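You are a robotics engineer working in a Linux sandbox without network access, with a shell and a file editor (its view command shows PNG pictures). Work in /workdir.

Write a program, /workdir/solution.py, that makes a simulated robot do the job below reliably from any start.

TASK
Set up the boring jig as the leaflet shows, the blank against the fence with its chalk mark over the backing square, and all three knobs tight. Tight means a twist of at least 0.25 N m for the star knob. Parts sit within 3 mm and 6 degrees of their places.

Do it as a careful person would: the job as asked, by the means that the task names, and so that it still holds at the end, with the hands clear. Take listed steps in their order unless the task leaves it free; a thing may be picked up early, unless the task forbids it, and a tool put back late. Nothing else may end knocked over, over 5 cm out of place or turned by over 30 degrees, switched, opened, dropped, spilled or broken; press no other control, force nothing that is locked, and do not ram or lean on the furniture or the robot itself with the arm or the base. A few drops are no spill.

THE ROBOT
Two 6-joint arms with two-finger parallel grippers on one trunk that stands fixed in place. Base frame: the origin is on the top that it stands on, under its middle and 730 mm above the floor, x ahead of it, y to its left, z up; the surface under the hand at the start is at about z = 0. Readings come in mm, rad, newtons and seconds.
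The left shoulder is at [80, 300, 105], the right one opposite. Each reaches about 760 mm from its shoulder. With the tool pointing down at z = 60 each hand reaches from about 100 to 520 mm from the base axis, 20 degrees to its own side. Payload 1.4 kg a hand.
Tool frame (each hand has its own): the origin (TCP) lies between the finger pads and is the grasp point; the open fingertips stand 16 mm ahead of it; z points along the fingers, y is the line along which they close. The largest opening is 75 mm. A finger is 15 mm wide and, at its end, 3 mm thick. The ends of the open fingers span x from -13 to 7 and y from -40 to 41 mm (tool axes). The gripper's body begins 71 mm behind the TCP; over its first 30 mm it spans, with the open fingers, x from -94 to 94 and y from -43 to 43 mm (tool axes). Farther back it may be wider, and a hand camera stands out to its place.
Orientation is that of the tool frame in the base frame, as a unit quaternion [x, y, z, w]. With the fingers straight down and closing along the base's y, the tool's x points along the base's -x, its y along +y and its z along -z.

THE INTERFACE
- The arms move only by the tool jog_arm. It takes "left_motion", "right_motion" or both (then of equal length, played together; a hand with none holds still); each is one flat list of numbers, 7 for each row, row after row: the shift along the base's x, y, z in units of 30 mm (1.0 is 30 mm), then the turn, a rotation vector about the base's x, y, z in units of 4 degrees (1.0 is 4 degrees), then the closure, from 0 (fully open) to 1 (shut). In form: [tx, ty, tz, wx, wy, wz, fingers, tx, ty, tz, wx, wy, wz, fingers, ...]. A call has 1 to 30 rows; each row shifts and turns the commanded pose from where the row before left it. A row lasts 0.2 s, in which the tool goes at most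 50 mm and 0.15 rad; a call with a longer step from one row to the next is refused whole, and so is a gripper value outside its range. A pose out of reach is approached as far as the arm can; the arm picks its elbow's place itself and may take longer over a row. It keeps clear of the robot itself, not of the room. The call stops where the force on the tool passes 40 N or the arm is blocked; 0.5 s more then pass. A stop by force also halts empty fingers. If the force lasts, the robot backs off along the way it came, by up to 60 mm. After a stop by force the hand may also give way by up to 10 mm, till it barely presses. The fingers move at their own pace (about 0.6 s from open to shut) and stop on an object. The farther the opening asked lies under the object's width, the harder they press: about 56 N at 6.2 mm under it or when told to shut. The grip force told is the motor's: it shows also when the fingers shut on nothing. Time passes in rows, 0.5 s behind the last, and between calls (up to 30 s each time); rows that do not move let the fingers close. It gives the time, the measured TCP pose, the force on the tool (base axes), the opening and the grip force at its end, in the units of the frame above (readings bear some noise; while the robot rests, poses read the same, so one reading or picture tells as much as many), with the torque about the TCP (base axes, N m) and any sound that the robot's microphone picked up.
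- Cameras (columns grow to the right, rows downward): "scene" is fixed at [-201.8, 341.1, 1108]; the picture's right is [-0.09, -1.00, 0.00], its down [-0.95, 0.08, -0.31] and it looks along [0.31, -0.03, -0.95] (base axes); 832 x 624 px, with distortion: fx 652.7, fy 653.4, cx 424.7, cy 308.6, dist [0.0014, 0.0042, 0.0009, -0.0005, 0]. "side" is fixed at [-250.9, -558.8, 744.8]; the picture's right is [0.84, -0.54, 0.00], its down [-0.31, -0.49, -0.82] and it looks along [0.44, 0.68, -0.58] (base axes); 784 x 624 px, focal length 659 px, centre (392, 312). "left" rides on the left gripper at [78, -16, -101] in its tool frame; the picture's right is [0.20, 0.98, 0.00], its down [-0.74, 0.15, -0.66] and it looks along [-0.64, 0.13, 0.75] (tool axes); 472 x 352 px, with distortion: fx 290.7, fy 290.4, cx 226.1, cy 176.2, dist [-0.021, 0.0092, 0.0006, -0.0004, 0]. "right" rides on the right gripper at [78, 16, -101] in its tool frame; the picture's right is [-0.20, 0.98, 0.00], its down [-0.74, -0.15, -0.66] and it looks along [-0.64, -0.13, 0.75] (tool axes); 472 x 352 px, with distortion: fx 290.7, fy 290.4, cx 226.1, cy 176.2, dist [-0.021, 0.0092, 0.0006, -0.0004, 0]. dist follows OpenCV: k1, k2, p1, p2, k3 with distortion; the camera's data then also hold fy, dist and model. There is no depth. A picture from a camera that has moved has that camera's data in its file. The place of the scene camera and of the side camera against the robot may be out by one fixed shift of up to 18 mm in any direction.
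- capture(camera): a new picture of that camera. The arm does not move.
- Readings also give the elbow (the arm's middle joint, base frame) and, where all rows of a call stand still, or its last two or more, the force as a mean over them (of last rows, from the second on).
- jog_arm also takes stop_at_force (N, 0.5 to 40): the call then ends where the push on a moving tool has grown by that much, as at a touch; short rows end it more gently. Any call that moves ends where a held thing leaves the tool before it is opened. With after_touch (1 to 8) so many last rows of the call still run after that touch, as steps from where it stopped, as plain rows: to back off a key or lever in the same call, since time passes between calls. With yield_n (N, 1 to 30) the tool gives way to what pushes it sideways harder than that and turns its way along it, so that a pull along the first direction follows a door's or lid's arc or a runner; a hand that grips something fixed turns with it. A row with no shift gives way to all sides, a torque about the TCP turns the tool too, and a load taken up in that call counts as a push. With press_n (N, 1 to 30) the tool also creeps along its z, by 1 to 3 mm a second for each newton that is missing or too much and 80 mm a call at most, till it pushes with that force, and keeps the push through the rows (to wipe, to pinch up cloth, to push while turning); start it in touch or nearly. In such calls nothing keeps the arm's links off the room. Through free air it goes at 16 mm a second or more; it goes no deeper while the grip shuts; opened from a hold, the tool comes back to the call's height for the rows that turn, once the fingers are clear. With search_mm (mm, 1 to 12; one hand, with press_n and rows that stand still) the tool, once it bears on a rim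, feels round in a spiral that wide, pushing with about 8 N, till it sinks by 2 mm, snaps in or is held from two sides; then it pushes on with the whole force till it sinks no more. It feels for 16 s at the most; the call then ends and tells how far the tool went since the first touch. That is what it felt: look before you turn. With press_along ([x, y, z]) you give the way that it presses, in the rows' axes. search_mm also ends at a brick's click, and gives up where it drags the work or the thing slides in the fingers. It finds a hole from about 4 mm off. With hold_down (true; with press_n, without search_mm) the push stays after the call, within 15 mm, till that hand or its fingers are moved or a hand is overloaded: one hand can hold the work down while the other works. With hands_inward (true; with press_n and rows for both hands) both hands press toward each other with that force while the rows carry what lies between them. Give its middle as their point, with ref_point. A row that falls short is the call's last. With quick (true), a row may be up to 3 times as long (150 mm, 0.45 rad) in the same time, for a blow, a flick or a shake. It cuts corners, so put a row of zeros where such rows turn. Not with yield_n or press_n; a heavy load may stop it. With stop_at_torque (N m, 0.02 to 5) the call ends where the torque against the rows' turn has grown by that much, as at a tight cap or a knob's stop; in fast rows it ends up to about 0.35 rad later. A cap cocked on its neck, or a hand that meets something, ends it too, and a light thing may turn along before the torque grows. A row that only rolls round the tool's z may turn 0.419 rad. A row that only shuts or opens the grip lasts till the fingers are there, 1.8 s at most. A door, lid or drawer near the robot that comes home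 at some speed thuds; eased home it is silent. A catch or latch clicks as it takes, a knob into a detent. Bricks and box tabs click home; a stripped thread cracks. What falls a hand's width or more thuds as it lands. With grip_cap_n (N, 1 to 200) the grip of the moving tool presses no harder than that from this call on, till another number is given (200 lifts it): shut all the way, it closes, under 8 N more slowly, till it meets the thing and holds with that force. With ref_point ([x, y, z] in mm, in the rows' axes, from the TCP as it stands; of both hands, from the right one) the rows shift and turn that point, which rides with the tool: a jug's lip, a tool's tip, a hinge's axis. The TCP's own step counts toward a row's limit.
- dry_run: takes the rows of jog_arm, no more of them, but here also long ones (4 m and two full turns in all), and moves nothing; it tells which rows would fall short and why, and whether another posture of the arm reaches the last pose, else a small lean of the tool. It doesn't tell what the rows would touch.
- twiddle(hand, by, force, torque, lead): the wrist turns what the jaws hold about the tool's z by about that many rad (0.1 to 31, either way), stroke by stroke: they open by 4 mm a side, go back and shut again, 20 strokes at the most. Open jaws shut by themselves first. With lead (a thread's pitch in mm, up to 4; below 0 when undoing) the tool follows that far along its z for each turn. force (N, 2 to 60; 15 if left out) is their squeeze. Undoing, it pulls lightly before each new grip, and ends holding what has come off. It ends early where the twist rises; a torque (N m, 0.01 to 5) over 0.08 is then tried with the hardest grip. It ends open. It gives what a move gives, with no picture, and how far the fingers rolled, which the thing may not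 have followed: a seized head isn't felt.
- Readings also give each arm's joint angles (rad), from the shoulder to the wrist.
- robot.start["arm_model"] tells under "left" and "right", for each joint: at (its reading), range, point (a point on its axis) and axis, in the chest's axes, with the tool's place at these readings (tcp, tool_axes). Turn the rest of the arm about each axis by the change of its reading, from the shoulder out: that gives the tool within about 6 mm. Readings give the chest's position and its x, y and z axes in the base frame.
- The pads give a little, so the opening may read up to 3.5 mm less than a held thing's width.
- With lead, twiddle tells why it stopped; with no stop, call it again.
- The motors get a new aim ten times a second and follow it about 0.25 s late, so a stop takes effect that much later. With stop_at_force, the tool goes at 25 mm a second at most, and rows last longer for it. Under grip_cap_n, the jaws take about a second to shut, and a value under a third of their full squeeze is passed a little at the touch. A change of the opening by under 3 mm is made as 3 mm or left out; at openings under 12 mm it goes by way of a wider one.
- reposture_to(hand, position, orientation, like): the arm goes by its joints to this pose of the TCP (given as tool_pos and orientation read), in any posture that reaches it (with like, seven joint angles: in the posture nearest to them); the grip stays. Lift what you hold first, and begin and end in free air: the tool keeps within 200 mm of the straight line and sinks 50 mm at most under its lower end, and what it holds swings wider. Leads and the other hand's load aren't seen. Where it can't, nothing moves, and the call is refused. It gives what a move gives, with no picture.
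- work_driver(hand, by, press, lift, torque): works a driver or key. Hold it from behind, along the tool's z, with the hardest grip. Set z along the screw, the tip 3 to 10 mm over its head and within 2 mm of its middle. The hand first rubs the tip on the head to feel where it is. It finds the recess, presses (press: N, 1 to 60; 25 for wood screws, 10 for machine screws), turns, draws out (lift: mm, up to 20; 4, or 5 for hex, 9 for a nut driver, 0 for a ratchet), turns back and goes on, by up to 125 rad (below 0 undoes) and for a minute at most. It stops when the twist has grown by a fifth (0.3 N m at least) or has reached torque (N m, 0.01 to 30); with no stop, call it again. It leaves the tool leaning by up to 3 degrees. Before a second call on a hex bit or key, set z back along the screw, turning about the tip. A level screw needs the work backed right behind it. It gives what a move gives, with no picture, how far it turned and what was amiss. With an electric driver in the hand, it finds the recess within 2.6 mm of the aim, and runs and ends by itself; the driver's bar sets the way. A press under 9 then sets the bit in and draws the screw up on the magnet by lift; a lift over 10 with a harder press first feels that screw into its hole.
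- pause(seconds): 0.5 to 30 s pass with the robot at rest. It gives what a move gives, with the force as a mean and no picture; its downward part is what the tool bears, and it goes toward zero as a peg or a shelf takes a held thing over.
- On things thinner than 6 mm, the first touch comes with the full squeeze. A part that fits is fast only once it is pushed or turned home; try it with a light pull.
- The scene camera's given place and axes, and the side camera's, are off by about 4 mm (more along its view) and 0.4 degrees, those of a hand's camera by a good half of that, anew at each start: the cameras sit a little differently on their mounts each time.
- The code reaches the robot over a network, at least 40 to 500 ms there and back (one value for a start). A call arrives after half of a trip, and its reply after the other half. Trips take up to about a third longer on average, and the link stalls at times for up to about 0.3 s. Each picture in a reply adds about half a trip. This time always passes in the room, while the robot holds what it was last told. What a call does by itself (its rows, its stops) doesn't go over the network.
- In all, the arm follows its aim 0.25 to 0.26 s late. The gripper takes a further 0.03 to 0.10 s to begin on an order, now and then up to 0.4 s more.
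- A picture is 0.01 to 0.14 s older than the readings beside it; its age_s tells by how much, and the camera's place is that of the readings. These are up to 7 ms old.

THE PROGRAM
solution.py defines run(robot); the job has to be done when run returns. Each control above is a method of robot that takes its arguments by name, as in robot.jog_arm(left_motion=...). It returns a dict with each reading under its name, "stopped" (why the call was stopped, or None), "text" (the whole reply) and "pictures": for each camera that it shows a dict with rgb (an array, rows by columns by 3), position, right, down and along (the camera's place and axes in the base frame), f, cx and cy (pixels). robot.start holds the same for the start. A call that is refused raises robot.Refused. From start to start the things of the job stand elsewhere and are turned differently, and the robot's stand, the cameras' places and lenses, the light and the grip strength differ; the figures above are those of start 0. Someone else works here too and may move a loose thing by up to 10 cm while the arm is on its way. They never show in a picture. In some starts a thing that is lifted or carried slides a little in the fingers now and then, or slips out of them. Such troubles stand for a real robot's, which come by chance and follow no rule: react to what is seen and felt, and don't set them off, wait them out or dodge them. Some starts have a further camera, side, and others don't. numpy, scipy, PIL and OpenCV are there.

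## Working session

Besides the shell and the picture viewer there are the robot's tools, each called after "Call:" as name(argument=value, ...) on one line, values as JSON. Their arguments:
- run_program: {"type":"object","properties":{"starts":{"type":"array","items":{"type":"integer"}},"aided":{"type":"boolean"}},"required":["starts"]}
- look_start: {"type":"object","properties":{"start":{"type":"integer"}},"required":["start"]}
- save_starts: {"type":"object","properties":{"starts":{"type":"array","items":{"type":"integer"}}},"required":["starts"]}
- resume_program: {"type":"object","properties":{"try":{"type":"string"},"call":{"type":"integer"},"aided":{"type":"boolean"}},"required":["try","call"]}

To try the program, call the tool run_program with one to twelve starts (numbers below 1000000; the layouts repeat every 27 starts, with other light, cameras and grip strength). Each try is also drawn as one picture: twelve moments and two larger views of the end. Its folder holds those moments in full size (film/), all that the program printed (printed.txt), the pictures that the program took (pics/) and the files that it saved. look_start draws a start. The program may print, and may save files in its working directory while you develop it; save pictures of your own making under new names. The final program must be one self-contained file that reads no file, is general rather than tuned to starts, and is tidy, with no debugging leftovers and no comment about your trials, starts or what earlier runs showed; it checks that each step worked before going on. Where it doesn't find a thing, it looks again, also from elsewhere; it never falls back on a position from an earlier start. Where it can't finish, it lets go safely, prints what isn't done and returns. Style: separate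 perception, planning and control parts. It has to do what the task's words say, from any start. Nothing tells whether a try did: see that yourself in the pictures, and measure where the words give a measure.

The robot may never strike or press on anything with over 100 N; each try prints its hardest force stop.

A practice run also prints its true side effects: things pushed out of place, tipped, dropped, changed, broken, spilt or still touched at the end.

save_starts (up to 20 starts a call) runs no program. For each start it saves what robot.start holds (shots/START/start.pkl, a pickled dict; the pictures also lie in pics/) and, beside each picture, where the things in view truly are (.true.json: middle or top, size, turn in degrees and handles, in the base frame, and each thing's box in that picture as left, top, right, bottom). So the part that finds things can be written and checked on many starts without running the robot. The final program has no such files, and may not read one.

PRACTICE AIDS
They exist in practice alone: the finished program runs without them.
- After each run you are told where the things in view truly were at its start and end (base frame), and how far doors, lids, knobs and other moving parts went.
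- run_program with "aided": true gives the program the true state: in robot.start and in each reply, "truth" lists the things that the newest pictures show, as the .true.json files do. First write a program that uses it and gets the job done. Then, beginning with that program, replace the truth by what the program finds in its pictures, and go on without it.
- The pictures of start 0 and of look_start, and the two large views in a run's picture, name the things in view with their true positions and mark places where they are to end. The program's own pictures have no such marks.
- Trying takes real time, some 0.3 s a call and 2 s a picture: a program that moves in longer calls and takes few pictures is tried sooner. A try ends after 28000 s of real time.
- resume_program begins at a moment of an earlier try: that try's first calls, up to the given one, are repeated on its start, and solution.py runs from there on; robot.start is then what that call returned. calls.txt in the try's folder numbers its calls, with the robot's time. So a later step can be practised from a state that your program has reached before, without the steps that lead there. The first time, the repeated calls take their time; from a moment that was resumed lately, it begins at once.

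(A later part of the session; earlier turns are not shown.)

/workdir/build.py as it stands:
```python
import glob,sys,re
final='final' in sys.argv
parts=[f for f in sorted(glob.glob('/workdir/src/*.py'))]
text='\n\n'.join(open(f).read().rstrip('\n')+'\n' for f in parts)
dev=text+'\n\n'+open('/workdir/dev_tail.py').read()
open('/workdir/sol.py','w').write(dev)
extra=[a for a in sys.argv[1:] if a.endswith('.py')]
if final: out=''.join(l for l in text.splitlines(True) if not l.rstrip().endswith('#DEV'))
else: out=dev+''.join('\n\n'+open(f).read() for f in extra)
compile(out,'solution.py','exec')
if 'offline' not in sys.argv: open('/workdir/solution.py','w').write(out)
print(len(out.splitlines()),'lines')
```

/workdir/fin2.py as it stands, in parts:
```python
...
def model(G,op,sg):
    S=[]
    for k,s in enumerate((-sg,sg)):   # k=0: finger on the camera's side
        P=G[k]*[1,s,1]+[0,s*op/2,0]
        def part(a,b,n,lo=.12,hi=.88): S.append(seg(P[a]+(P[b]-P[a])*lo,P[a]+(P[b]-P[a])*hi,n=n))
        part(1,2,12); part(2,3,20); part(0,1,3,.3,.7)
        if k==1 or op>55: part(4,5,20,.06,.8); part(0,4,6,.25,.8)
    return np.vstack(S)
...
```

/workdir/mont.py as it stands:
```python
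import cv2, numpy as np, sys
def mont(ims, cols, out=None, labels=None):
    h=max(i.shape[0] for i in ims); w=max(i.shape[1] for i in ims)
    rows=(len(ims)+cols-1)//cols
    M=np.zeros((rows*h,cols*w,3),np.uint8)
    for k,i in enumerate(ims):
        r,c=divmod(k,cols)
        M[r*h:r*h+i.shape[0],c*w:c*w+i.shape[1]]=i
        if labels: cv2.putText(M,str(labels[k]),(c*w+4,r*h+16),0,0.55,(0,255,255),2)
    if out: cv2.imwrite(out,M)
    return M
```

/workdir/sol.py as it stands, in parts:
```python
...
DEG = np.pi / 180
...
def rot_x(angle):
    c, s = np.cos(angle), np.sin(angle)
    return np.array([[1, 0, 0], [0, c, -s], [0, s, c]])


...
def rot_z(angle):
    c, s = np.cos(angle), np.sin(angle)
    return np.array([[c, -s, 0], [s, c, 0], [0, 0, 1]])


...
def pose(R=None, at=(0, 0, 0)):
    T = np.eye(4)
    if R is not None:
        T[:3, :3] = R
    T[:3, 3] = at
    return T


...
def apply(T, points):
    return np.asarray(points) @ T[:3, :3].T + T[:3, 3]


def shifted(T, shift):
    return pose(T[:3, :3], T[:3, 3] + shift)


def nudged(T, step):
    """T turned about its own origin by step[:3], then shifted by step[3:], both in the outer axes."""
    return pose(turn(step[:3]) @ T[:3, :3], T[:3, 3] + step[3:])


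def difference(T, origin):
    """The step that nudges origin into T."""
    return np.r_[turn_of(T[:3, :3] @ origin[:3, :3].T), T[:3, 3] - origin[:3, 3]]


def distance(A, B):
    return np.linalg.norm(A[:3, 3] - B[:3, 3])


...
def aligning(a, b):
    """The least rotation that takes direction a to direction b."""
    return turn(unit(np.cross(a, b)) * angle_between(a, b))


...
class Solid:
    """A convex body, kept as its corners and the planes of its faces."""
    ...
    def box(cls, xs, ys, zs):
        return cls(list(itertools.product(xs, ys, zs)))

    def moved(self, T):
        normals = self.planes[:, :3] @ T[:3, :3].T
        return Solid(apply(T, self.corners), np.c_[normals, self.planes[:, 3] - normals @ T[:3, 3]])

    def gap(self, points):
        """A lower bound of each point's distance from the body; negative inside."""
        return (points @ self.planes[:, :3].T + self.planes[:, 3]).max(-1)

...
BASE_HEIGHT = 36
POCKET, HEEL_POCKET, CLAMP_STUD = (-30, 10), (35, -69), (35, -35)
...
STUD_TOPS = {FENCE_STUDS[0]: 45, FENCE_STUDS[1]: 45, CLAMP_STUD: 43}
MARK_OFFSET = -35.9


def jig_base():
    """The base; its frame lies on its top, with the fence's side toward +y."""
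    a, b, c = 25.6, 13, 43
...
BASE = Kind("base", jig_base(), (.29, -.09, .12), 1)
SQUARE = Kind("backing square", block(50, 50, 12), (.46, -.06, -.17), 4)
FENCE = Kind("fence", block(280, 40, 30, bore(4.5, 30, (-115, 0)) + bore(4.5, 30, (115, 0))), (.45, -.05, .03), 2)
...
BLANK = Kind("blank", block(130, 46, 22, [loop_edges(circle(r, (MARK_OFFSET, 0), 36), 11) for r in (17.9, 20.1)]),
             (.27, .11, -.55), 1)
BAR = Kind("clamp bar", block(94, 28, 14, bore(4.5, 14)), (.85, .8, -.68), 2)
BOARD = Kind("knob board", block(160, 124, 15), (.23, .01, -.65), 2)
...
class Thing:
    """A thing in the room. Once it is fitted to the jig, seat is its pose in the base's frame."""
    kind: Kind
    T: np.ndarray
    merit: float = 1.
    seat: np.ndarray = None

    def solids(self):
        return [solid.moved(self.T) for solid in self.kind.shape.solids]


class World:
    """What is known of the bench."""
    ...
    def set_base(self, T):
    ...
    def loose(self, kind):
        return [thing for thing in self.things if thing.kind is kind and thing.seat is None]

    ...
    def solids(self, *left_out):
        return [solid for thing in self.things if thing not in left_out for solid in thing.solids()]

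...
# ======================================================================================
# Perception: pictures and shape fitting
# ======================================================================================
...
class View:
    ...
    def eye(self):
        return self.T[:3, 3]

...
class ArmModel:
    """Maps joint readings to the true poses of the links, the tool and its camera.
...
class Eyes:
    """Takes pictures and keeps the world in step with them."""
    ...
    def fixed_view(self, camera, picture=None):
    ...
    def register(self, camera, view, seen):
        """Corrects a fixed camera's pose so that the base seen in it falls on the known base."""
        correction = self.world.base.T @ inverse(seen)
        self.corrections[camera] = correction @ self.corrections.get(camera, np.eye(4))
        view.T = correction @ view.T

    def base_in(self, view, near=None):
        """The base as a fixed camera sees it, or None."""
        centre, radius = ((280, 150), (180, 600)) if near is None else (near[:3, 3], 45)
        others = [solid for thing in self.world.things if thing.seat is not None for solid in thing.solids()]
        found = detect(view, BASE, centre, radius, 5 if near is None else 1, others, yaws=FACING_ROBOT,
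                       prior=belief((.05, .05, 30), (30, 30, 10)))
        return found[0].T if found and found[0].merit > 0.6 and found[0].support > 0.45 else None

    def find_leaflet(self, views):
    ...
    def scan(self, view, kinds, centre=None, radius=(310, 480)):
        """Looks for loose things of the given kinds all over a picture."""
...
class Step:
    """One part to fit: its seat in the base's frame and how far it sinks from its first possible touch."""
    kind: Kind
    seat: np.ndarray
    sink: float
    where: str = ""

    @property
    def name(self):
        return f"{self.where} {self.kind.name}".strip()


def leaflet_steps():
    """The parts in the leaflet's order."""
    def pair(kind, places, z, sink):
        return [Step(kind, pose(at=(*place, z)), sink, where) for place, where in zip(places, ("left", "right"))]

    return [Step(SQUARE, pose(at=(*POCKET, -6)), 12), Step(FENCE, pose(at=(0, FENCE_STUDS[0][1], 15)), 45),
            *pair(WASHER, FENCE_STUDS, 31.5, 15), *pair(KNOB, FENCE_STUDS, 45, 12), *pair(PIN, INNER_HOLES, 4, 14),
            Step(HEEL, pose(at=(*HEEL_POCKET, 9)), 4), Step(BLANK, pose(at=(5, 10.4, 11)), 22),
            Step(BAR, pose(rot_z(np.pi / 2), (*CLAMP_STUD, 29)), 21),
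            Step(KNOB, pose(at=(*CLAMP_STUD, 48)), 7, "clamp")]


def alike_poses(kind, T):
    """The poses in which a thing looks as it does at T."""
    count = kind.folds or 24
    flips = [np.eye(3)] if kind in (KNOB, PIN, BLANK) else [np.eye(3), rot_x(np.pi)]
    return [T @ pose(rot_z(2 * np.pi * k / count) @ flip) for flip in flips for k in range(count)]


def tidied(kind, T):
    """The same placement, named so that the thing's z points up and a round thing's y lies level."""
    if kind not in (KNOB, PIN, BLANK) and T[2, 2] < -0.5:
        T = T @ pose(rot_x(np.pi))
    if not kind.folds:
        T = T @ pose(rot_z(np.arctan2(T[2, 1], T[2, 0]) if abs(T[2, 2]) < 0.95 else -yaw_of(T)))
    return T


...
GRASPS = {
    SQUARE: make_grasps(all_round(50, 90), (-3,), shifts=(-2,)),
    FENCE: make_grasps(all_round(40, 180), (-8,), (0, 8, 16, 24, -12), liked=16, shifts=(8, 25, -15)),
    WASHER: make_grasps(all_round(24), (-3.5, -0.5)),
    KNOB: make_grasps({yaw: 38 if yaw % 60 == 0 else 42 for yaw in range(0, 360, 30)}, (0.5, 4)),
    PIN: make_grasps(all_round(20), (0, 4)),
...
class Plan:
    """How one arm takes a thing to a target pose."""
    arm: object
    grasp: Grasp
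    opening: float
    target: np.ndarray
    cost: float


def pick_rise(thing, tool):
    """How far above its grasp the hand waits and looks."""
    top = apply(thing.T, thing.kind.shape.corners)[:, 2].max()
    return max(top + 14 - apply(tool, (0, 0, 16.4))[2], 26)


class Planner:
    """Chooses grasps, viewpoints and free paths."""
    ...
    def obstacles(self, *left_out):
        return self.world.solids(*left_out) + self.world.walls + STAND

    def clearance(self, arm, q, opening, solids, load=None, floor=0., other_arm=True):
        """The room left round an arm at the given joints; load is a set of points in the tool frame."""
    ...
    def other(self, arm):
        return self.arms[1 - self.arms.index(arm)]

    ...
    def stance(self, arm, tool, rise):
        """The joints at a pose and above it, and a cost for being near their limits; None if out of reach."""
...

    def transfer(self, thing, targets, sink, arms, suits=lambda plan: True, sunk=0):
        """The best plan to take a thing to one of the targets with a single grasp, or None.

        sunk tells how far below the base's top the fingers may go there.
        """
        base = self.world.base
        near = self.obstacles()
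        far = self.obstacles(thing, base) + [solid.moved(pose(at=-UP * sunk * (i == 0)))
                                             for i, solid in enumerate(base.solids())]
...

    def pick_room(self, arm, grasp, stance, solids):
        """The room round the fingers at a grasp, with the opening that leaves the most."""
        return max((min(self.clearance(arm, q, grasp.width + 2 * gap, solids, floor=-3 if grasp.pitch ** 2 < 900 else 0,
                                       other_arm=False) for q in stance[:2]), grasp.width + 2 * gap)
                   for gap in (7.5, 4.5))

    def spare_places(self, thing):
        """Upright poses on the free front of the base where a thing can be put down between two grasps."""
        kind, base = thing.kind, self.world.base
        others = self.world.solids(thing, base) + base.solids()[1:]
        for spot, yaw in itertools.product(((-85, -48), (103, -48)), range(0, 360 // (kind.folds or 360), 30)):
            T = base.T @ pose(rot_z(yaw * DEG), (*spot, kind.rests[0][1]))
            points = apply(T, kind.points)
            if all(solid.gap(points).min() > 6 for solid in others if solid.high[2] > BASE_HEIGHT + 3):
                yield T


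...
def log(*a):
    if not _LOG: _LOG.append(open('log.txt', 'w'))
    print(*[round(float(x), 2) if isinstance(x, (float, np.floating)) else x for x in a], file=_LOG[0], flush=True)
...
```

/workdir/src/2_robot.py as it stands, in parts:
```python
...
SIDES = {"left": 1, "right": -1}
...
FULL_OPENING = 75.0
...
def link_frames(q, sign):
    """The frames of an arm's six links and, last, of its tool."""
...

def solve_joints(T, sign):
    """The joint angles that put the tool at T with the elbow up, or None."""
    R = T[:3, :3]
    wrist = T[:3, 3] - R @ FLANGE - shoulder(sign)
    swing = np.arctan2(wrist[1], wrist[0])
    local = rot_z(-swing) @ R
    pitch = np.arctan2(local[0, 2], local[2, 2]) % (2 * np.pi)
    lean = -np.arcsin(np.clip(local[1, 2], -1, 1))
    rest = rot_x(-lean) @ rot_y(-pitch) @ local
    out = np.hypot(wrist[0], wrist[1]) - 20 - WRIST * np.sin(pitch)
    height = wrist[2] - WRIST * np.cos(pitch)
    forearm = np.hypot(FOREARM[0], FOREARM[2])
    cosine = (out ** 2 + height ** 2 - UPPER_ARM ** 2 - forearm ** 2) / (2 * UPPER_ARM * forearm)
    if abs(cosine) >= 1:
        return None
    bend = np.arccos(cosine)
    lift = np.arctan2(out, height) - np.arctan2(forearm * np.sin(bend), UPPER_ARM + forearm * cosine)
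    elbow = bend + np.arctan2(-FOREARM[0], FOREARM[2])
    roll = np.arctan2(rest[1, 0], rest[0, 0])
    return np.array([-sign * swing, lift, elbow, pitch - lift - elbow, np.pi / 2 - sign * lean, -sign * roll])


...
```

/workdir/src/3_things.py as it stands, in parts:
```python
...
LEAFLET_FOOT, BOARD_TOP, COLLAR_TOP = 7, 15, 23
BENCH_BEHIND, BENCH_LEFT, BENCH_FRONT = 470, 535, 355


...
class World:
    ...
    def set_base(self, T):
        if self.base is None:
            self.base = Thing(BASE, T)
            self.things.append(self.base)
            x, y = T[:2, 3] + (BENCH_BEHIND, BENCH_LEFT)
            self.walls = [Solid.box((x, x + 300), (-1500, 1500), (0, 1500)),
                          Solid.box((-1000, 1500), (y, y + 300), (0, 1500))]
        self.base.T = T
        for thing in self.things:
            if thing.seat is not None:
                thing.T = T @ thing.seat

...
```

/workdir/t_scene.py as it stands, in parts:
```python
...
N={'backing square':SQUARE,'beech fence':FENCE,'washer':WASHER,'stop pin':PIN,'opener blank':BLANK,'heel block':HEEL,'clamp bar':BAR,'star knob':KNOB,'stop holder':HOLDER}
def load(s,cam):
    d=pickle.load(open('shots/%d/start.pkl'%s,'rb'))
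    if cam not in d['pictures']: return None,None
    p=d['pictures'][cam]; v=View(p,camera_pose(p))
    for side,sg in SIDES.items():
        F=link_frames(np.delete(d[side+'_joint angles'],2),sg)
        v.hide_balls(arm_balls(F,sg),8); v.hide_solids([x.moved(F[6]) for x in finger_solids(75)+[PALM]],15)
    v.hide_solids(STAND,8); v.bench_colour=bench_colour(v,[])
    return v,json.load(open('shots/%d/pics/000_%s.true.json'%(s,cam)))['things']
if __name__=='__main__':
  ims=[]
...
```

```bash
cd /workdir; cat > t_q.py <<'E'
from sol import *
import pickle,sys
D=pickle.load(open('runs/011_start13/fine.pkl','rb'))
Q=np.degrees(np.array([q for m,rec in D for g,a,q in rec])); A=np.degrees(np.array([a for m,rec in D for g,a,q in rec]))
for j in range(6):
    ps=np.arange(0.04,0.3,0.00002); s=np.abs(np.exp(2j*np.pi*Q[:,j][None]/ps[:,None]).mean(1)); k=np.argsort(-s)[0]; print(j,ps[k],s[k])
dr=np.degrees(np.array([rec[-1][2]-rec[-2][2] for m,rec in D])); print(dr)
E
python3 t_q.py
```

```text
0 0.049259999999999624 0.18984067510288033
1 0.07383999999999863 0.22329387375793303
2 0.2901599999999898 0.19211149318762297
3 0.04149999999999994 0.19870539652384148
4 0.113319999999997 0.3705344806999495
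5 0.08609999999999812 0.20828374076177408
[[ 0.01  0.06  0.05  0.01 -0.11 -0.22]
 [ 0.    0.    0.    0.    0.    0.  ]
 [ 0.    0.    0.    0.    0.    0.  ]
 [-0.02 -0.    0.   -0.    0.    0.1 ]
 [ 0.02  0.    0.02 -0.02 -0.    0.02]
 [ 0.    0.    0.    0.    0.    0.  ]
 [ 0.    0.    0.    0.    0.    0.  ]
 [ 0.    0.    0.    0.    0.    0.  ]
 [-0.   -0.02  0.04 -0.02  0.   -0.  ]
 [-0.02  0.02 -0.02  0.    0.   -0.02]
 [ 0.    0.    0.    0.    0.    0.  ]
 [ 0.    0.    0.    0.    0.    0.  ]
 [-0.07 -0.02  0.    0.02 -0.11 -0.07]
 [ 0.08 -0.08  0.07 -0.1  -0.   -0.04]
 [ 0.    0.02 -0.02  0.   -0.    0.  ]
 [-0.    0.08 -0.07  0.1  -0.    0.  ]
 [ 0.16  0.05 -0.11  0.12 -0.07 -0.05]
 [-0.01 -0.02  0.03 -0.01  0.   -0.01]
 [ 0.01  0.02 -0.03  0.01 -0.    0.01]
 [ 0.01 -0.02  0.05 -0.03 -0.    0.01]
 [ 0.03 -0.1   0.08  0.02  0.    0.03]
 [ 0.01 -0.12  0.14 -0.13  0.03  0.01]
 [ 0.01 -0.02  0.02 -0.01 -0.    0.01]
 [ 0.01  0.02 -0.06  0.04  0.    0.01]
 [-0.01 -0.02  0.03 -0.01 -0.   -0.01]
 [ 0.    0.    0.    0.    0.    0.  ]
 [-0.24 -0.2   0.29 -0.22 -0.07 -0.08]
 [-0.01  0.02 -0.02  0.01 -0.   -0.01]
 [-0.04 -0.05  0.07 -0.02  0.   -0.04]
 [-0.01  0.02 -0.03  0.01  0.   -0.01]
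 [ 0.01  0.02 -0.06  0.04 -0.    0.01]
 [-0.01 -0.02  0.03 -0.01  0.   -0.01]]
```

```bash
cd /workdir
cat > src/9_arm.py <<'E'
# ======================================================================================
# Control: one arm
# ======================================================================================

class Trouble(Exception):
    """A step did not work out; it may be tried again."""


class Arm:
    """Moves one arm by true tool poses and keeps its latest readings."""
    SHAKE = np.array([.4, .5, -.5, .5, .5, .5]) * DEG

    def __init__(self, robot, side):
        self.robot, self.side, self.sign = robot, side, SIDES[side]
        self.model = ArmModel(self.sign)
        self.slack, self.swing = 0., robot.start[side + "_joint angles"][0]
        self.read(robot.start)
        self.aim = self.read_pose
        self.trim = np.zeros(6)
        self.asked_opening = FULL_OPENING
        self.load, self.held = None, None

    def read(self, reply):
        """Takes in a reply; the tool's position refines the joint angles, which come coarsely rounded."""
        q = np.delete(reply[self.side + "_joint angles"], 2)
        slopes = position_slopes(q, self.sign)
        miss = reply[self.side + "_tool_pos"] - link_frames(q, self.sign)[6][:3, 3]
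        q = q + slopes.T @ np.linalg.solve(slopes @ slopes.T + 1e4 * np.eye(3), miss)
        self.read_pose = link_frames(q, self.sign)[6]
        play = self.model.SWING_PLAY
        self.slack, self.swing = np.clip(self.slack - (q[0] - self.swing), -play, play), q[0]
        self.joints = q + np.r_[self.slack, np.zeros(5)]
        self.opening = reply[self.side + "_opening"]
        self.force = np.array(reply[self.side + "_contact_force"])
        self.torque = np.array(reply[self.side + "_torque"])
        self.reply = reply  #DEV

    @property
    def tool(self):
        return self.model.tool(self.joints)

    @property
    def aim_joints(self):
        q = solve_joints(self.aim, self.sign)
        return self.joints if q is None else q

    def joints_for(self, T):
        q = self.model.joints_for(T)
        if q is None:
            raise Trouble("a pose is out of reach")
        return q

    def play(self, path, **options):
        """Sends the arm through joint poses, one to a row; tells whether it ran to the end."""
        poses = [link_frames(q, self.sign)[6] for q in path]
        for first in range(0, len(poses), 30):
            rows = []
            for T in poses[first:first + 30]:
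                step = difference(T, self.aim)
                rows += [*step[3:] / 30, *step[:3] / (4 * DEG), 1 - self.asked_opening / FULL_OPENING]
                self.aim = T
            reply = self.robot.jog_arm(**{self.side + "_motion": [float(value) for value in rows]}, **options)
            self.read(reply)
            if reply["stopped"] or distance(self.aim, self.read_pose) > 25:
                log('   stopped:', reply["stopped"], distance(self.aim, self.read_pose), self.force)  #DEV
                self.aim = self.read_pose
                return False
        return True

    def travel(self, waypoints, pace=36.):
        """Moves through joint waypoints in free air."""
        path, start = [], self.aim_joints
        for q in waypoints:
            q = q + self.trim
            probes = [link_frames(start + (q - start) * k / 8, self.sign)[6] for k in range(9)]
            steps = np.array([difference(b, a) for a, b in zip(probes, probes[1:])])
            longest = max(np.linalg.norm(steps[:, 3:], axis=1).max() / pace,
                          np.linalg.norm(steps[:, :3], axis=1).max() / 0.14)
            if longest > 0.002:
                path += list(np.linspace(start, q, int(8 * longest) + 2)[1:])
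            start = q
        if path and not self.play(path):
            raise Trouble("the arm was stopped on its way")
        if distance(self.aim, self.read_pose) > 8:
            self.play([start])
            self.aim = self.read_pose if distance(self.aim, self.read_pose) > 8 else self.aim

    def line(self, T, pace, least=1):
        """The joint aims along a straight line from where the tool is to T."""
        start = self.tool
        step = difference(T, start)
        count = max(int(max(np.linalg.norm(step[3:]) / pace, np.linalg.norm(step[:3]) / 0.1)) + 1, least)
        return [self.joints_for(nudged(start, step * k / count)) + self.trim for k in range(1, count + 1)]

    def glide(self, T, pace=10., **options):
        """Moves the tool along a straight line; tells whether it ran to the end."""
        return self.play(self.line(T, pace), **options)

    def ease(self, T, pace=10.):
        """Glides to T and ends with a fading shake, so that friction leaves the joints where they are sent."""
        path = self.line(T, pace)
        self.play(path[:-1] + [path[-1] + self.SHAKE * (-1) ** k * (1 - k / 6) for k in range(7)])
        self.slack = 0.
        self.joints = np.r_[self.swing, self.joints[1:]]

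    def settle(self, T, tolerance=0.5, tries=3):
        """Brings the tool to T in free air and learns what the aim must be trimmed by."""
        goal = self.joints_for(T)
        for _ in range(tries):
            self.ease(T)
            miss = (T - self.tool)[:3, 3]
            log('    settle', miss, np.degrees(self.trim))  #DEV
            self.trim = self.trim + np.clip(0.7 * (goal - self.joints), -0.4 * DEG, 0.4 * DEG)
            if np.linalg.norm(miss * (1, 1, 0.5)) < tolerance:
                break

    def grip(self, opening, **options):
        self.asked_opening = float(np.clip(opening, 0, FULL_OPENING))
        self.play([self.aim_joints], **options)
E
python3 - <<'E'
import re
p='/workdir/src/2_robot.py'; s=open(p).read()
s=s.replace('''def solve_joints(T, sign):''','''def position_slopes(q, sign):
    """How the tool's position changes with each joint angle, as a 3 x 6 matrix."""
    at = link_frames(q, sign)[6][:3, 3]
    return np.array([(link_frames(q + 1e-5 * step, sign)[6][:3, 3] - at) / 1e-5 for step in np.eye(6)]).T


def solve_joints(T, sign):''')
open(p,'w').write(s)
p='/workdir/src/3_things.py'; s=open(p).read()
s=s.replace('''BENCH_BEHIND, BENCH_LEFT, BENCH_FRONT = 470, 535, 355
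''','''# About the base's middle: the walls behind and to the left, and the next workplace with its own leaflet.
SURROUNDS = [Solid.box((470, 770), (-1500, 1500), (0, 1500)), Solid.box((-1000, 1500), (535, 835), (0, 1500)),
             Solid.box((-50, 470), (-1500, -464), (0, 42)), Solid.box((235, 470), (-1500, -585), (0, 280))]
''')
s=s.replace('''            x, y = T[:2, 3] + (BENCH_BEHIND, BENCH_LEFT)
            self.walls = [Solid.box((x, x + 300), (-1500, 1500), (0, 1500)),
                          Solid.box((-1000, 1500), (y, y + 300), (0, 1500))]
''','''            self.walls = [solid.moved(pose(at=(*T[:2, 3], 0))) for solid in SURROUNDS]
''')
open(p,'w').write(s)
E
grep -n "BENCH_" src/*.py; cat t_det2.py | head -50
```

```text
import pickle,glob,numpy as np,cv2
from mont import mont
R={}
for f in glob.glob('det_scene_*.pkl'):
    for k,v in pickle.load(open(f,'rb')).items(): R.setdefault(k,[]).extend(v)
ims=[]
for k,v in R.items():
    if k[0]=='n': continue
    v=np.array(v); im=np.full((330,360,3),255,np.uint8); ok=(v[:,1]>=0)&(v[:,1]<15)
    for r,o in zip(v,ok): cv2.circle(im,(int(20+r[4]*330),int(300-r[5]*280)),2+int(2*r[6]),(0,160,0) if o else (255,0,0) if r[1]<0 else (0,0,255),1)
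    cv2.putText(im,'%s %d/%d'%(k,ok.sum(),sum(n for s,n in R['n'+k])),(3,14),0,.5,(0,0,0))
    for g in (0,.25,.5,.75,1): cv2.line(im,(int(20+g*330),20),(int(20+g*330),300),(220,220,220)); cv2.line(im,(20,int(300-g*280)),(350,int(300-g*280)),(220,220,220))
    ims.append(im)
mont(ims,5,'v/a.png')
```

```bash
cd /workdir; python3 - <<'E'
p='/workdir/src/9_arm.py'; s=open(p).read()
a=s.index('    def travel('); 
s=s[:a]+'''    def arrive(self, path):
        """Plays a path and ends it with a fading shake, so that friction and play leave the joints at their aims."""
        done = self.play(path[:-1] + [path[-1] + self.SHAKE * (-1) ** k * (1 - k / 6) for k in range(7)])
        self.slack, self.joints = 0., np.r_[self.swing, self.joints[1:]]
        return done

    def travel(self, waypoints):
        """Moves through joint waypoints in free air."""
        path, start = [], self.aim_joints
        for q in waypoints:
            q = q + self.trim
            probes = [link_frames(start + (q - start) * k / 8, self.sign)[6] for k in range(9)]
            steps = np.array([difference(b, a) for a, b in zip(probes, probes[1:])])
            longest = max(np.linalg.norm(steps[:, 3:], axis=1).max() / 34,
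                          np.linalg.norm(steps[:, :3], axis=1).max() / 0.115)
            path += list(np.linspace(start, q, int(8 * longest) + 2)[1:])
            start = q
        if not self.arrive(path):
            raise Trouble("the arm was stopped on its way")
        log('    travel', len(path), (self.aim - self.read_pose)[:3, 3])  #DEV
        if distance(self.aim, self.read_pose) > 10:
            self.aim = self.read_pose

    def line(self, T, pace):
        """The joint aims along a straight line from where the tool is to T."""
        start = self.tool
        step = difference(T, start)
        count = int(max(np.linalg.norm(step[3:]) / pace, np.linalg.norm(step[:3]) / 0.1)) + 1
        return [self.joints_for(nudged(start, step * k / count)) + self.trim for k in range(1, count + 1)]

    def glide(self, T, pace=10., **options):
        """Moves the tool along a straight line; tells whether it ran to the end."""
        return self.play(self.line(T, pace), **options)

    def ease(self, T, pace=10.):
        return self.arrive(self.line(T, pace))

    def settle(self, T, tolerance=0.5, tries=3):
        """Brings the tool to T in free air and learns what the aims must be trimmed by."""
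        goal = self.joints_for(T)
        for _ in range(tries):
            self.ease(T)
            miss = (T - self.tool)[:3, 3]
            log('    settle', miss, np.degrees(self.trim))  #DEV
            self.trim = self.trim + np.clip(0.7 * (goal - self.joints), -0.4 * DEG, 0.4 * DEG)
            if np.linalg.norm(miss * (1, 1, 0.5)) < tolerance:
                break

    def grip(self, opening, **options):
        if opening != self.asked_opening:
            self.asked_opening = float(np.clip(opening, 0, FULL_OPENING))
            self.play([self.aim_joints], **options)
'''
s=s.replace("SHAKE = np.array([.4, .5,","SHAKE = np.array([.6, .5,")
open(p,'w').write(s)

p='/workdir/src/8_planning.py'; s=open(p).read()
s=s.replace('''    where: str = ""

''','''    where: str = ""
    ground: list = field(default_factory=lambda: BASE.shape.solids)

''')
s=s.replace('''    """One part to fit: its seat in the base's frame and how far it sinks from its first possible touch."""''',
'''    """One part to fit: its seat on the base, how far it sinks from its first touch, and what the fingers must clear."""''')
s=s.replace('''    return [Step(SQUARE, pose(at=(*POCKET, -6)), 12), Step(FENCE,''','''    return [Step(SQUARE, pose(at=(*POCKET, -6)), 12, ground=FINGER_NOTCHES + BASE.shape.solids[1:]),
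            Step(FENCE,''')
s=s.replace('''def tidied(kind, T):''','''def nearest_alike(kind, T, other):
    """Of the poses that look like T, the one that is turned the least against another."""
    T = max(alike_poses(kind, T), key=lambda option: np.trace(option[:3, :3].T @ other[:3, :3]))
    return T if kind.folds else pose(aligning(other[:3, 2], T[:3, 2]) @ other[:3, :3], T[:3, 3])


def tidied(kind, T):''')
s=s.replace('''    target: np.ndarray
    cost: float
''','''    seat: np.ndarray
    cost: float
    step: Step
''').replace('"""How one arm takes a thing to a target pose."""','"""How one arm takes a thing to a pose in the base\'s frame."""')
a=s.index('    def transfer('); b=s.index('    def pick_room(')
s=s[:a]+'''    def transfer(self, thing, steps, suits=lambda plan: True):
        """The best plan to take a thing to the seat of one of the steps with a single grasp, or None."""
        base, kind = self.world.base, thing.kind
        near = self.obstacles()
        far = self.obstacles(thing, base) + [solid.moved(base.T) for solid in steps[0].ground]
        slab = base.solids()[0]
        seats = [(step, seat) for step in steps for seat in alike_poses(kind, step.seat)]
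        targets = base.T @ np.array([seat for _, seat in seats])
        options, stances = [], {}
        for arm, grasp in itertools.product(self.arms, GRASPS[kind]):
            tool = thing.T @ grasp.T
            pick = self.stance(arm, tool, pick_rise(thing, tool)) if tool[2, 2] < -0.6 else None
            for (step, seat), goal in zip(seats, targets @ grasp.T) if pick else ():
                key = (arm.sign, (np.round(goal[:3], 2) + 0).tobytes())
                if key not in stances:
                    stances[key] = self.stance(arm, goal, step.sink + 8) if goal[2, 2] < -0.6 else None
                    if stances[key]:
                        blind = max(slab.gap(np.r_[apply(goal, (-60, 0, 20))[:2], 20]) + 20, 0) / 50
                        stances[key] += (blind + 2 * (1 + goal[2, 2]) + (0 if arm.model.calibrated else 3),)
                if stances[key]:
                    low, _, cramp, awkward = stances[key]
                    cost = grasp.cost + pick[2] + cramp + awkward + 2 * (1 + tool[2, 2]) + 0.1 * abs(pick[0][5] - low[5])
                    options.append((cost, arm, grasp, pick, key, step, seat))
        best, rooms = None, {}
        for cost, arm, grasp, pick, key, step, seat in sorted(options, key=lambda option: option[0]):
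            if best and cost > best.cost:
                break
            if (arm, grasp) not in rooms:
                rooms[arm, grasp] = self.pick_room(arm, grasp, pick, near)
            room, opening = rooms[arm, grasp]
            if room < 0.8:
                continue
            if key not in rooms:
                rooms[key] = min(self.clearance(arm, q, grasp.width + 5, far, other_arm=False) for q in stances[key][:2])
            if rooms[key] < 0.8:
                continue
            plan = Plan(arm, grasp, opening, seat, cost + max(6 - room, 0) / 2 + max(4 - rooms[key], 0) / 2, step)
            if (best is None or plan.cost < best.cost) and suits(plan):
                best = plan
        return best

    def next_move(self, thing, step):
        """The plan that seats a thing, or else one that lays it where a better grasp can follow; None if neither."""
        direct = self.transfer(thing, [step])
        if direct and direct.cost < 7:
            return direct
        onward, start = {}, thing.T

        def leads_on(plan):
            if id(plan.step) not in onward:
                thing.T = self.world.base.T @ plan.step.seat
                onward[id(plan.step)] = self.transfer(thing, [step])
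                thing.T = start
            return onward[id(plan.step)] is not None and (not direct or onward[id(plan.step)].cost < direct.cost - 2)

        stops = self.stopovers(thing)
        return (self.transfer(thing, stops, leads_on) if stops else None) or direct

'''+s[b:]
a=s.index('    def spare_places(')
s=s[:a]+'''    def stopovers(self, thing):
        """Steps that put a thing down upright on the free front of the base, between two grasps."""
        kind, base = thing.kind, self.world.base
        others = [solid for solid in self.world.solids(thing, base) + base.solids()[1:] if solid.high[2] > BASE_HEIGHT + 3]
        seats = [pose(rot_z(yaw * DEG), (*spot, kind.rests[0][1]))
                 for spot in ((-85, -48), (103, -48)) for yaw in range(0, 360 // (kind.folds or 360), 30)]
        return [Step(kind, seat, 0) for seat in seats
                if all(solid.gap(apply(base.T @ seat, kind.points)).min() > 6 for solid in others)]
'''
open(p,'w').write(s)

p='/workdir/src/3_things.py'; s=open(p).read()
s=s.replace('''MARK_OFFSET = -35.9
''','''MARK_OFFSET = -35.9
FINGER_NOTCHES = [Solid.box(xs, ys, (-BASE_HEIGHT, top)) for xs, ys, top in (
    ((-150, 150), (-90, 90), -12), ((-150, -43), (-90, 90), 0), ((-17, 150), (-90, 90), 0),
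    ((-43, -17), (-90, -33), 0), ((-43, -17), (53, 90), 0))]
''')
open(p,'w').write(s)
E
cat > t_plan.py <<'E'
from t_scene import *
from sol import *
import sol,time
sol.log=lambda *a:None
class R: pass
def truth_world(s):
    d=pickle.load(open('shots/%d/start.pkl'%s,'rb')); r=R(); r.start=d
    arms=[Arm(r,x) for x in SIDES]; w=World(); eyes=Eyes(r,arms,w)
    v=eyes.fixed_view('scene',d['pictures']['scene']); B=eyes.base_in(v)
    T=pose(rot_z(-np.pi/2),(228 if B[0,3]<253 else 278,round(B[1,3]/50)*50,36)); w.set_base(T); eyes.register('scene',v,B); eyes.find_leaflet([v]); eyes.scan(v,[BOARD])
    seen=[]
    for ss in (s,s+27):
      for cam in ('scene','side','left','right'):
        try: tr=json.load(open('shots/%d/pics/000_%s.true.json'%(ss,cam)))['things']
        except Exception: continue
        for t in tr:
            k=N.get(t['name'])
            if k is None or any(np.linalg.norm(np.subtract(t['centre'],c))<8 for c in seen): continue
            seen.append(t['centre']); yaw=t['yaw']*DEG+(np.pi/2 if k is BAR else 0)
            w.things.append(Thing(k,pose(rot_z(yaw)@rot_x(t['tilt']*DEG),t['centre'])))
    return arms,w
if __name__=='__main__':
  for s in map(int,sys.argv[1:]):
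    arms,w=truth_world(s); pl=Planner(arms,w); out=[]; t0=time.time()
    arms[0].model.calibrated=True
    for st in leaflet_steps():
        if st.kind is BLANK: st.seat=shifted(st.seat,(0,-9,0))
        done=False
        for th in sorted(w.loose(st.kind),key=lambda t:-t.T[2,2]):
            txt=''
            for k in range(3):
                th.T=tidied(th.kind,th.T)
                p=pl.next_move(th,st)
                if p is None: break
                p.arm.model.calibrated=True
                txt+='%s%+d/%.1f '%(p.arm.side[0],p.grasp.pitch,p.cost); th.T=w.base.T@p.seat
                if p.step is st: th.seat=p.seat; done=True; break
            if done: break
        out.append(st.kind.name.split()[-1][:4]+':'+(txt.strip() if done else 'NONE' if w.loose(st.kind) else '?'))
    print(s,w.base.T[:2,3],' | '.join(out),round(time.time()-t0),flush=True)
E
python3 build.py offline; (python3 t_plan.py $(seq 0 13) > o1.txt 2>&1 & python3 t_plan.py $(seq 14 26) > o2.txt 2>&1; wait); cat o1.txt o2.txt
```

```text
1598 lines
0 [228. 300.] squa:l+0/1.1 | fenc:l+16/0.2 | wash:l+0/2.6 | wash:l+0/2.6 | knob:l+0/0.3 | knob:l+0/0.5 | pin:l+0/0.3 | pin:NONE | bloc:r+45/6.5 | blan:NONE | bar:l+12/1.4 l+0/1.6 | knob:l+0/0.2 8
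1 [278. -50.] squa:r+0/4.1 | fenc:r+16/0.2 | wash:l+0/2.6 | wash:l-24/4.5 | knob:l+0/0.1 | knob:l-24/2.6 | pin:r+0/0.2 | pin:r+0/0.2 | bloc:r-12/1.0 | blan:NONE | bar:r+0/0.1 | knob:l+0/0.7 6
2 [278. 350.] squa:l+0/2.9 | fenc:l+16/0.2 | wash:l+0/2.6 | wash:l+0/2.6 | knob:l+0/0.8 | knob:l+0/0.1 | pin:l+0/0.6 | pin:l+0/0.4 | bloc:l+0/0.1 | blan:NONE | bar:l+0/0.2 | knob:l+0/0.5 6
3 [278. 450.] squa:l+0/1.1 | fenc:l+16/0.3 | wash:l+24/4.6 | wash:l+0/3.0 | knob:l+35/3.1 | knob:l+24/1.8 | pin:l+0/0.1 | pin:l+0/0.4 | bloc:l+0/0.1 | blan:NONE | bar:l+0/0.1 | knob:l+0/0.5 6
4 [278. 150.] squa:l+0/1.1 | fenc:l+16/1.0 | wash:l+0/2.6 | wash:l+0/2.8 | knob:l+0/0.1 | knob:l+0/0.4 | pin:l+0/0.3 | pin:l+0/0.3 | bloc:r+0/3.4 | blan:NONE | bar:l+12/0.9 | knob:l+0/0.1 8
5 [228.   0.] squa:l+0/1.5 | fenc:l+16/0.2 | wash:l+0/2.6 | wash:l-12/3.5 | knob:l+0/0.1 | knob:l-12/1.1 | pin:l+0/0.1 | pin:l+0/0.4 | bloc:r+0/3.1 | blan:NONE | bar:r+0/0.2 | knob:l+0/0.1 7
6 [278. 150.] squa:l+24/2.7 | fenc:l+16/0.3 | wash:l+0/2.6 | wash:l+0/2.8 | knob:l+0/0.1 | knob:l+0/0.4 | pin:l+0/0.3 | pin:l+0/0.8 | bloc:l+0/0.2 | blan:NONE | bar:l+24/1.8 | knob:NONE 8
7 [278. 450.] squa:l-12/2.3 | fenc:l+16/0.3 | wash:l-12/3.6 | wash:l+0/3.1 | knob:l+35/3.2 | knob:l+24/1.8 | pin:l+0/0.1 | pin:l-24/2.4 | bloc:l+0/0.1 | blan:NONE | bar:l+0/0.2 | knob:l+0/0.6 5
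8 [278. -50.] squa:r+0/4.2 | fenc:r+16/0.3 | wash:l+0/2.6 | wash:l-24/4.5 | knob:l+0/0.1 | knob:l+35/3.1 | pin:l+0/0.1 | pin:r+0/0.2 | bloc:r+0/0.1 | blan:NONE | bar:r+0/0.1 | knob:l+0/0.7 7
9 [278. -50.] squa:l+12/1.7 | fenc:l+24/0.9 | wash:l+0/2.6 | wash:l-24/4.5 | knob:l+0/0.2 | knob:l-24/2.6 | pin:l+0/0.2 | pin:l+0/0.7 | bloc:l-12/1.9 | blan:NONE | bar:r+0/3.1 | knob:l+12/1.8 5
10 [278. -50.] squa:r+0/4.1 | fenc:r+16/0.6 | wash:l+0/2.6 | wash:l-24/4.5 | knob:l+0/0.3 | knob:r+12/1.1 | pin:r+0/0.2 | pin:l+0/0.8 | bloc:r+0/0.1 | blan:NONE | bar:r+0/0.2 | knob:NONE 6
11 [228. 300.] squa:l+0/1.2 | fenc:l+16/0.3 | wash:l+0/2.6 | wash:l+0/2.6 | knob:l+0/0.4 | knob:l+0/0.2 | pin:l+0/0.3 | pin:l+0/0.5 | bloc:l-12/1.9 | blan:NONE | bar:l+35/5.0 l+0/1.6 | knob:l+0/0.1 7
12 [278. 250.] squa:l+0/1.2 | fenc:l+16/0.2 | wash:l+0/2.6 | wash:l+0/2.6 | knob:l+0/0.5 | knob:l+0/0.3 | pin:l+0/0.4 | pin:l+0/0.3 | bloc:l+0/0.1 | blan:NONE | bar:l+12/1.1 | knob:l+0/0.1 8
13 [278. -50.] squa:l+0/2.0 | fenc:l+24/0.8 | wash:l+0/2.6 | wash:l-24/4.5 | knob:l+0/0.2 | knob:l-24/2.6 | pin:l+0/0.1 | pin:l+0/0.9 | bloc:r+0/3.1 | blan:NONE | bar:r+0/0.2 | knob:l+0/0.7 5
14 [228.   0.] squa:l+0/1.2 | fenc:l+16/0.3 | wash:l+0/2.6 | wash:l-12/3.5 | knob:l+0/0.1 | knob:l-12/1.2 | pin:l+0/0.1 | pin:l-12/1.0 | bloc:l+24/1.7 | blan:NONE | bar:r+0/3.1 | knob:l+0/0.9 6
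15 [278. 200.] squa:l+0/1.1 | fenc:l+16/0.2 | wash:l+0/2.6 | wash:l+0/2.6 | knob:l+0/0.1 | knob:l+0/0.3 | pin:l+0/0.4 | pin:l+0/0.3 | bloc:l+0/0.1 | blan:NONE | bar:r-24/5.7 | knob:l+12/1.2 7
16 [278.  50.] squa:l+0/1.5 | fenc:l+16/0.2 | wash:l+0/2.6 | wash:l+0/3.2 | knob:l+0/0.1 | knob:l-12/1.2 | pin:l+0/0.1 | pin:l+0/0.4 | bloc:l+12/0.8 | blan:NONE | bar:r+0/3.2 | knob:l+0/0.4 6
17 [278.  50.] squa:l-12/4.5 | fenc:l+16/0.3 | wash:l+0/2.6 | wash:l+0/3.2 | knob:l+0/0.2 | knob:l-12/1.2 | pin:l+0/0.1 | pin:l+0/0.1 | bloc:l+0/0.1 | blan:NONE | bar:r+0/3.2 | knob:l+12/0.7 6
18 [278. 150.] squa:l+0/1.2 | fenc:l+16/0.3 | wash:l+0/2.6 | wash:l+0/2.8 | knob:l+0/0.1 | knob:l+0/0.4 | pin:l+0/0.3 | pin:l+0/0.3 | bloc:l+0/0.2 | blan:NONE | bar:l+12/0.9 | knob:l+45/3.3 8
19 [278. 200.] squa:l+0/1.1 | fenc:l+16/0.3 | wash:l+0/2.6 | wash:l+0/2.6 | knob:l+0/0.3 | knob:l+0/0.3 | pin:l-12/0.8 | pin:l+0/0.5 | bloc:l+0/0.1 | blan:NONE | bar:l+24/1.7 | knob:l+0/0.1 7
20 [228.  50.] squa:l+12/1.7 | fenc:l+16/0.2 | wash:l+0/2.6 | wash:l+0/2.9 | knob:l+0/0.1 | knob:l+0/0.8 | pin:l+0/0.1 | pin:l+0/0.1 | bloc:l+0/0.1 | blan:NONE | bar:r+0/3.2 | knob:l+0/0.1 5
21 [278. 150.] squa:l+0/1.1 | fenc:l+16/1.0 | wash:l+0/2.6 | wash:l+0/2.8 | knob:l+0/0.1 | knob:l+0/0.4 | pin:l+0/0.3 | pin:l+0/0.3 | bloc:r+0/3.4 | blan:NONE | bar:l+12/0.8 | knob:l+45/3.7 7
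22 [278. 150.] squa:l-12/2.2 | fenc:l+16/0.2 | wash:l+0/2.6 | wash:l+0/2.8 | knob:l+0/0.1 | knob:l+0/0.5 | pin:l+0/0.5 | pin:l+0/0.3 | bloc:l+0/0.2 | blan:NONE | bar:r+0/4.2 | knob:l+0/0.1 8
23 [278. 250.] squa:l+0/1.1 | fenc:l+16/0.2 | wash:l+0/2.6 | wash:l+0/2.6 | knob:l+0/0.5 | knob:l+0/0.3 | pin:l+0/0.4 | pin:l+0/0.3 | bloc:l+12/1.1 | blan:NONE | bar:l+35/4.1 | knob:NONE 8
24 [278. 350.] squa:l+0/1.5 | fenc:l+16/0.2 | wash:l+0/3.1 | wash:l+0/2.8 | knob:l-12/0.9 | knob:l+0/0.1 | pin:l+0/0.3 | pin:l+0/0.4 | bloc:l+0/0.1 | blan:NONE | bar:l+12/2.1 l+0/1.6 | knob:l+35/2.4 7
25 [278. 200.] squa:l+24/3.3 | fenc:l+16/0.2 | wash:l+0/2.6 | wash:l+0/2.6 | knob:l+0/0.3 | knob:l+0/0.3 | pin:l+0/0.4 | pin:l+0/0.5 | bloc:l+12/0.9 | blan:NONE | bar:r-24/5.4 | knob:l+0/0.1 9
26 [228. 300.] squa:l-12/2.2 | fenc:l+16/0.2 | wash:l+0/2.6 | wash:l+0/2.6 | knob:l+0/0.3 | knob:l+0/0.2 | pin:l+12/0.9 | pin:NONE | bloc:l+0/0.1 l-12/1.2 | blan:NONE | bar:l+0/0.2 | knob:l+0/0.1 8
```

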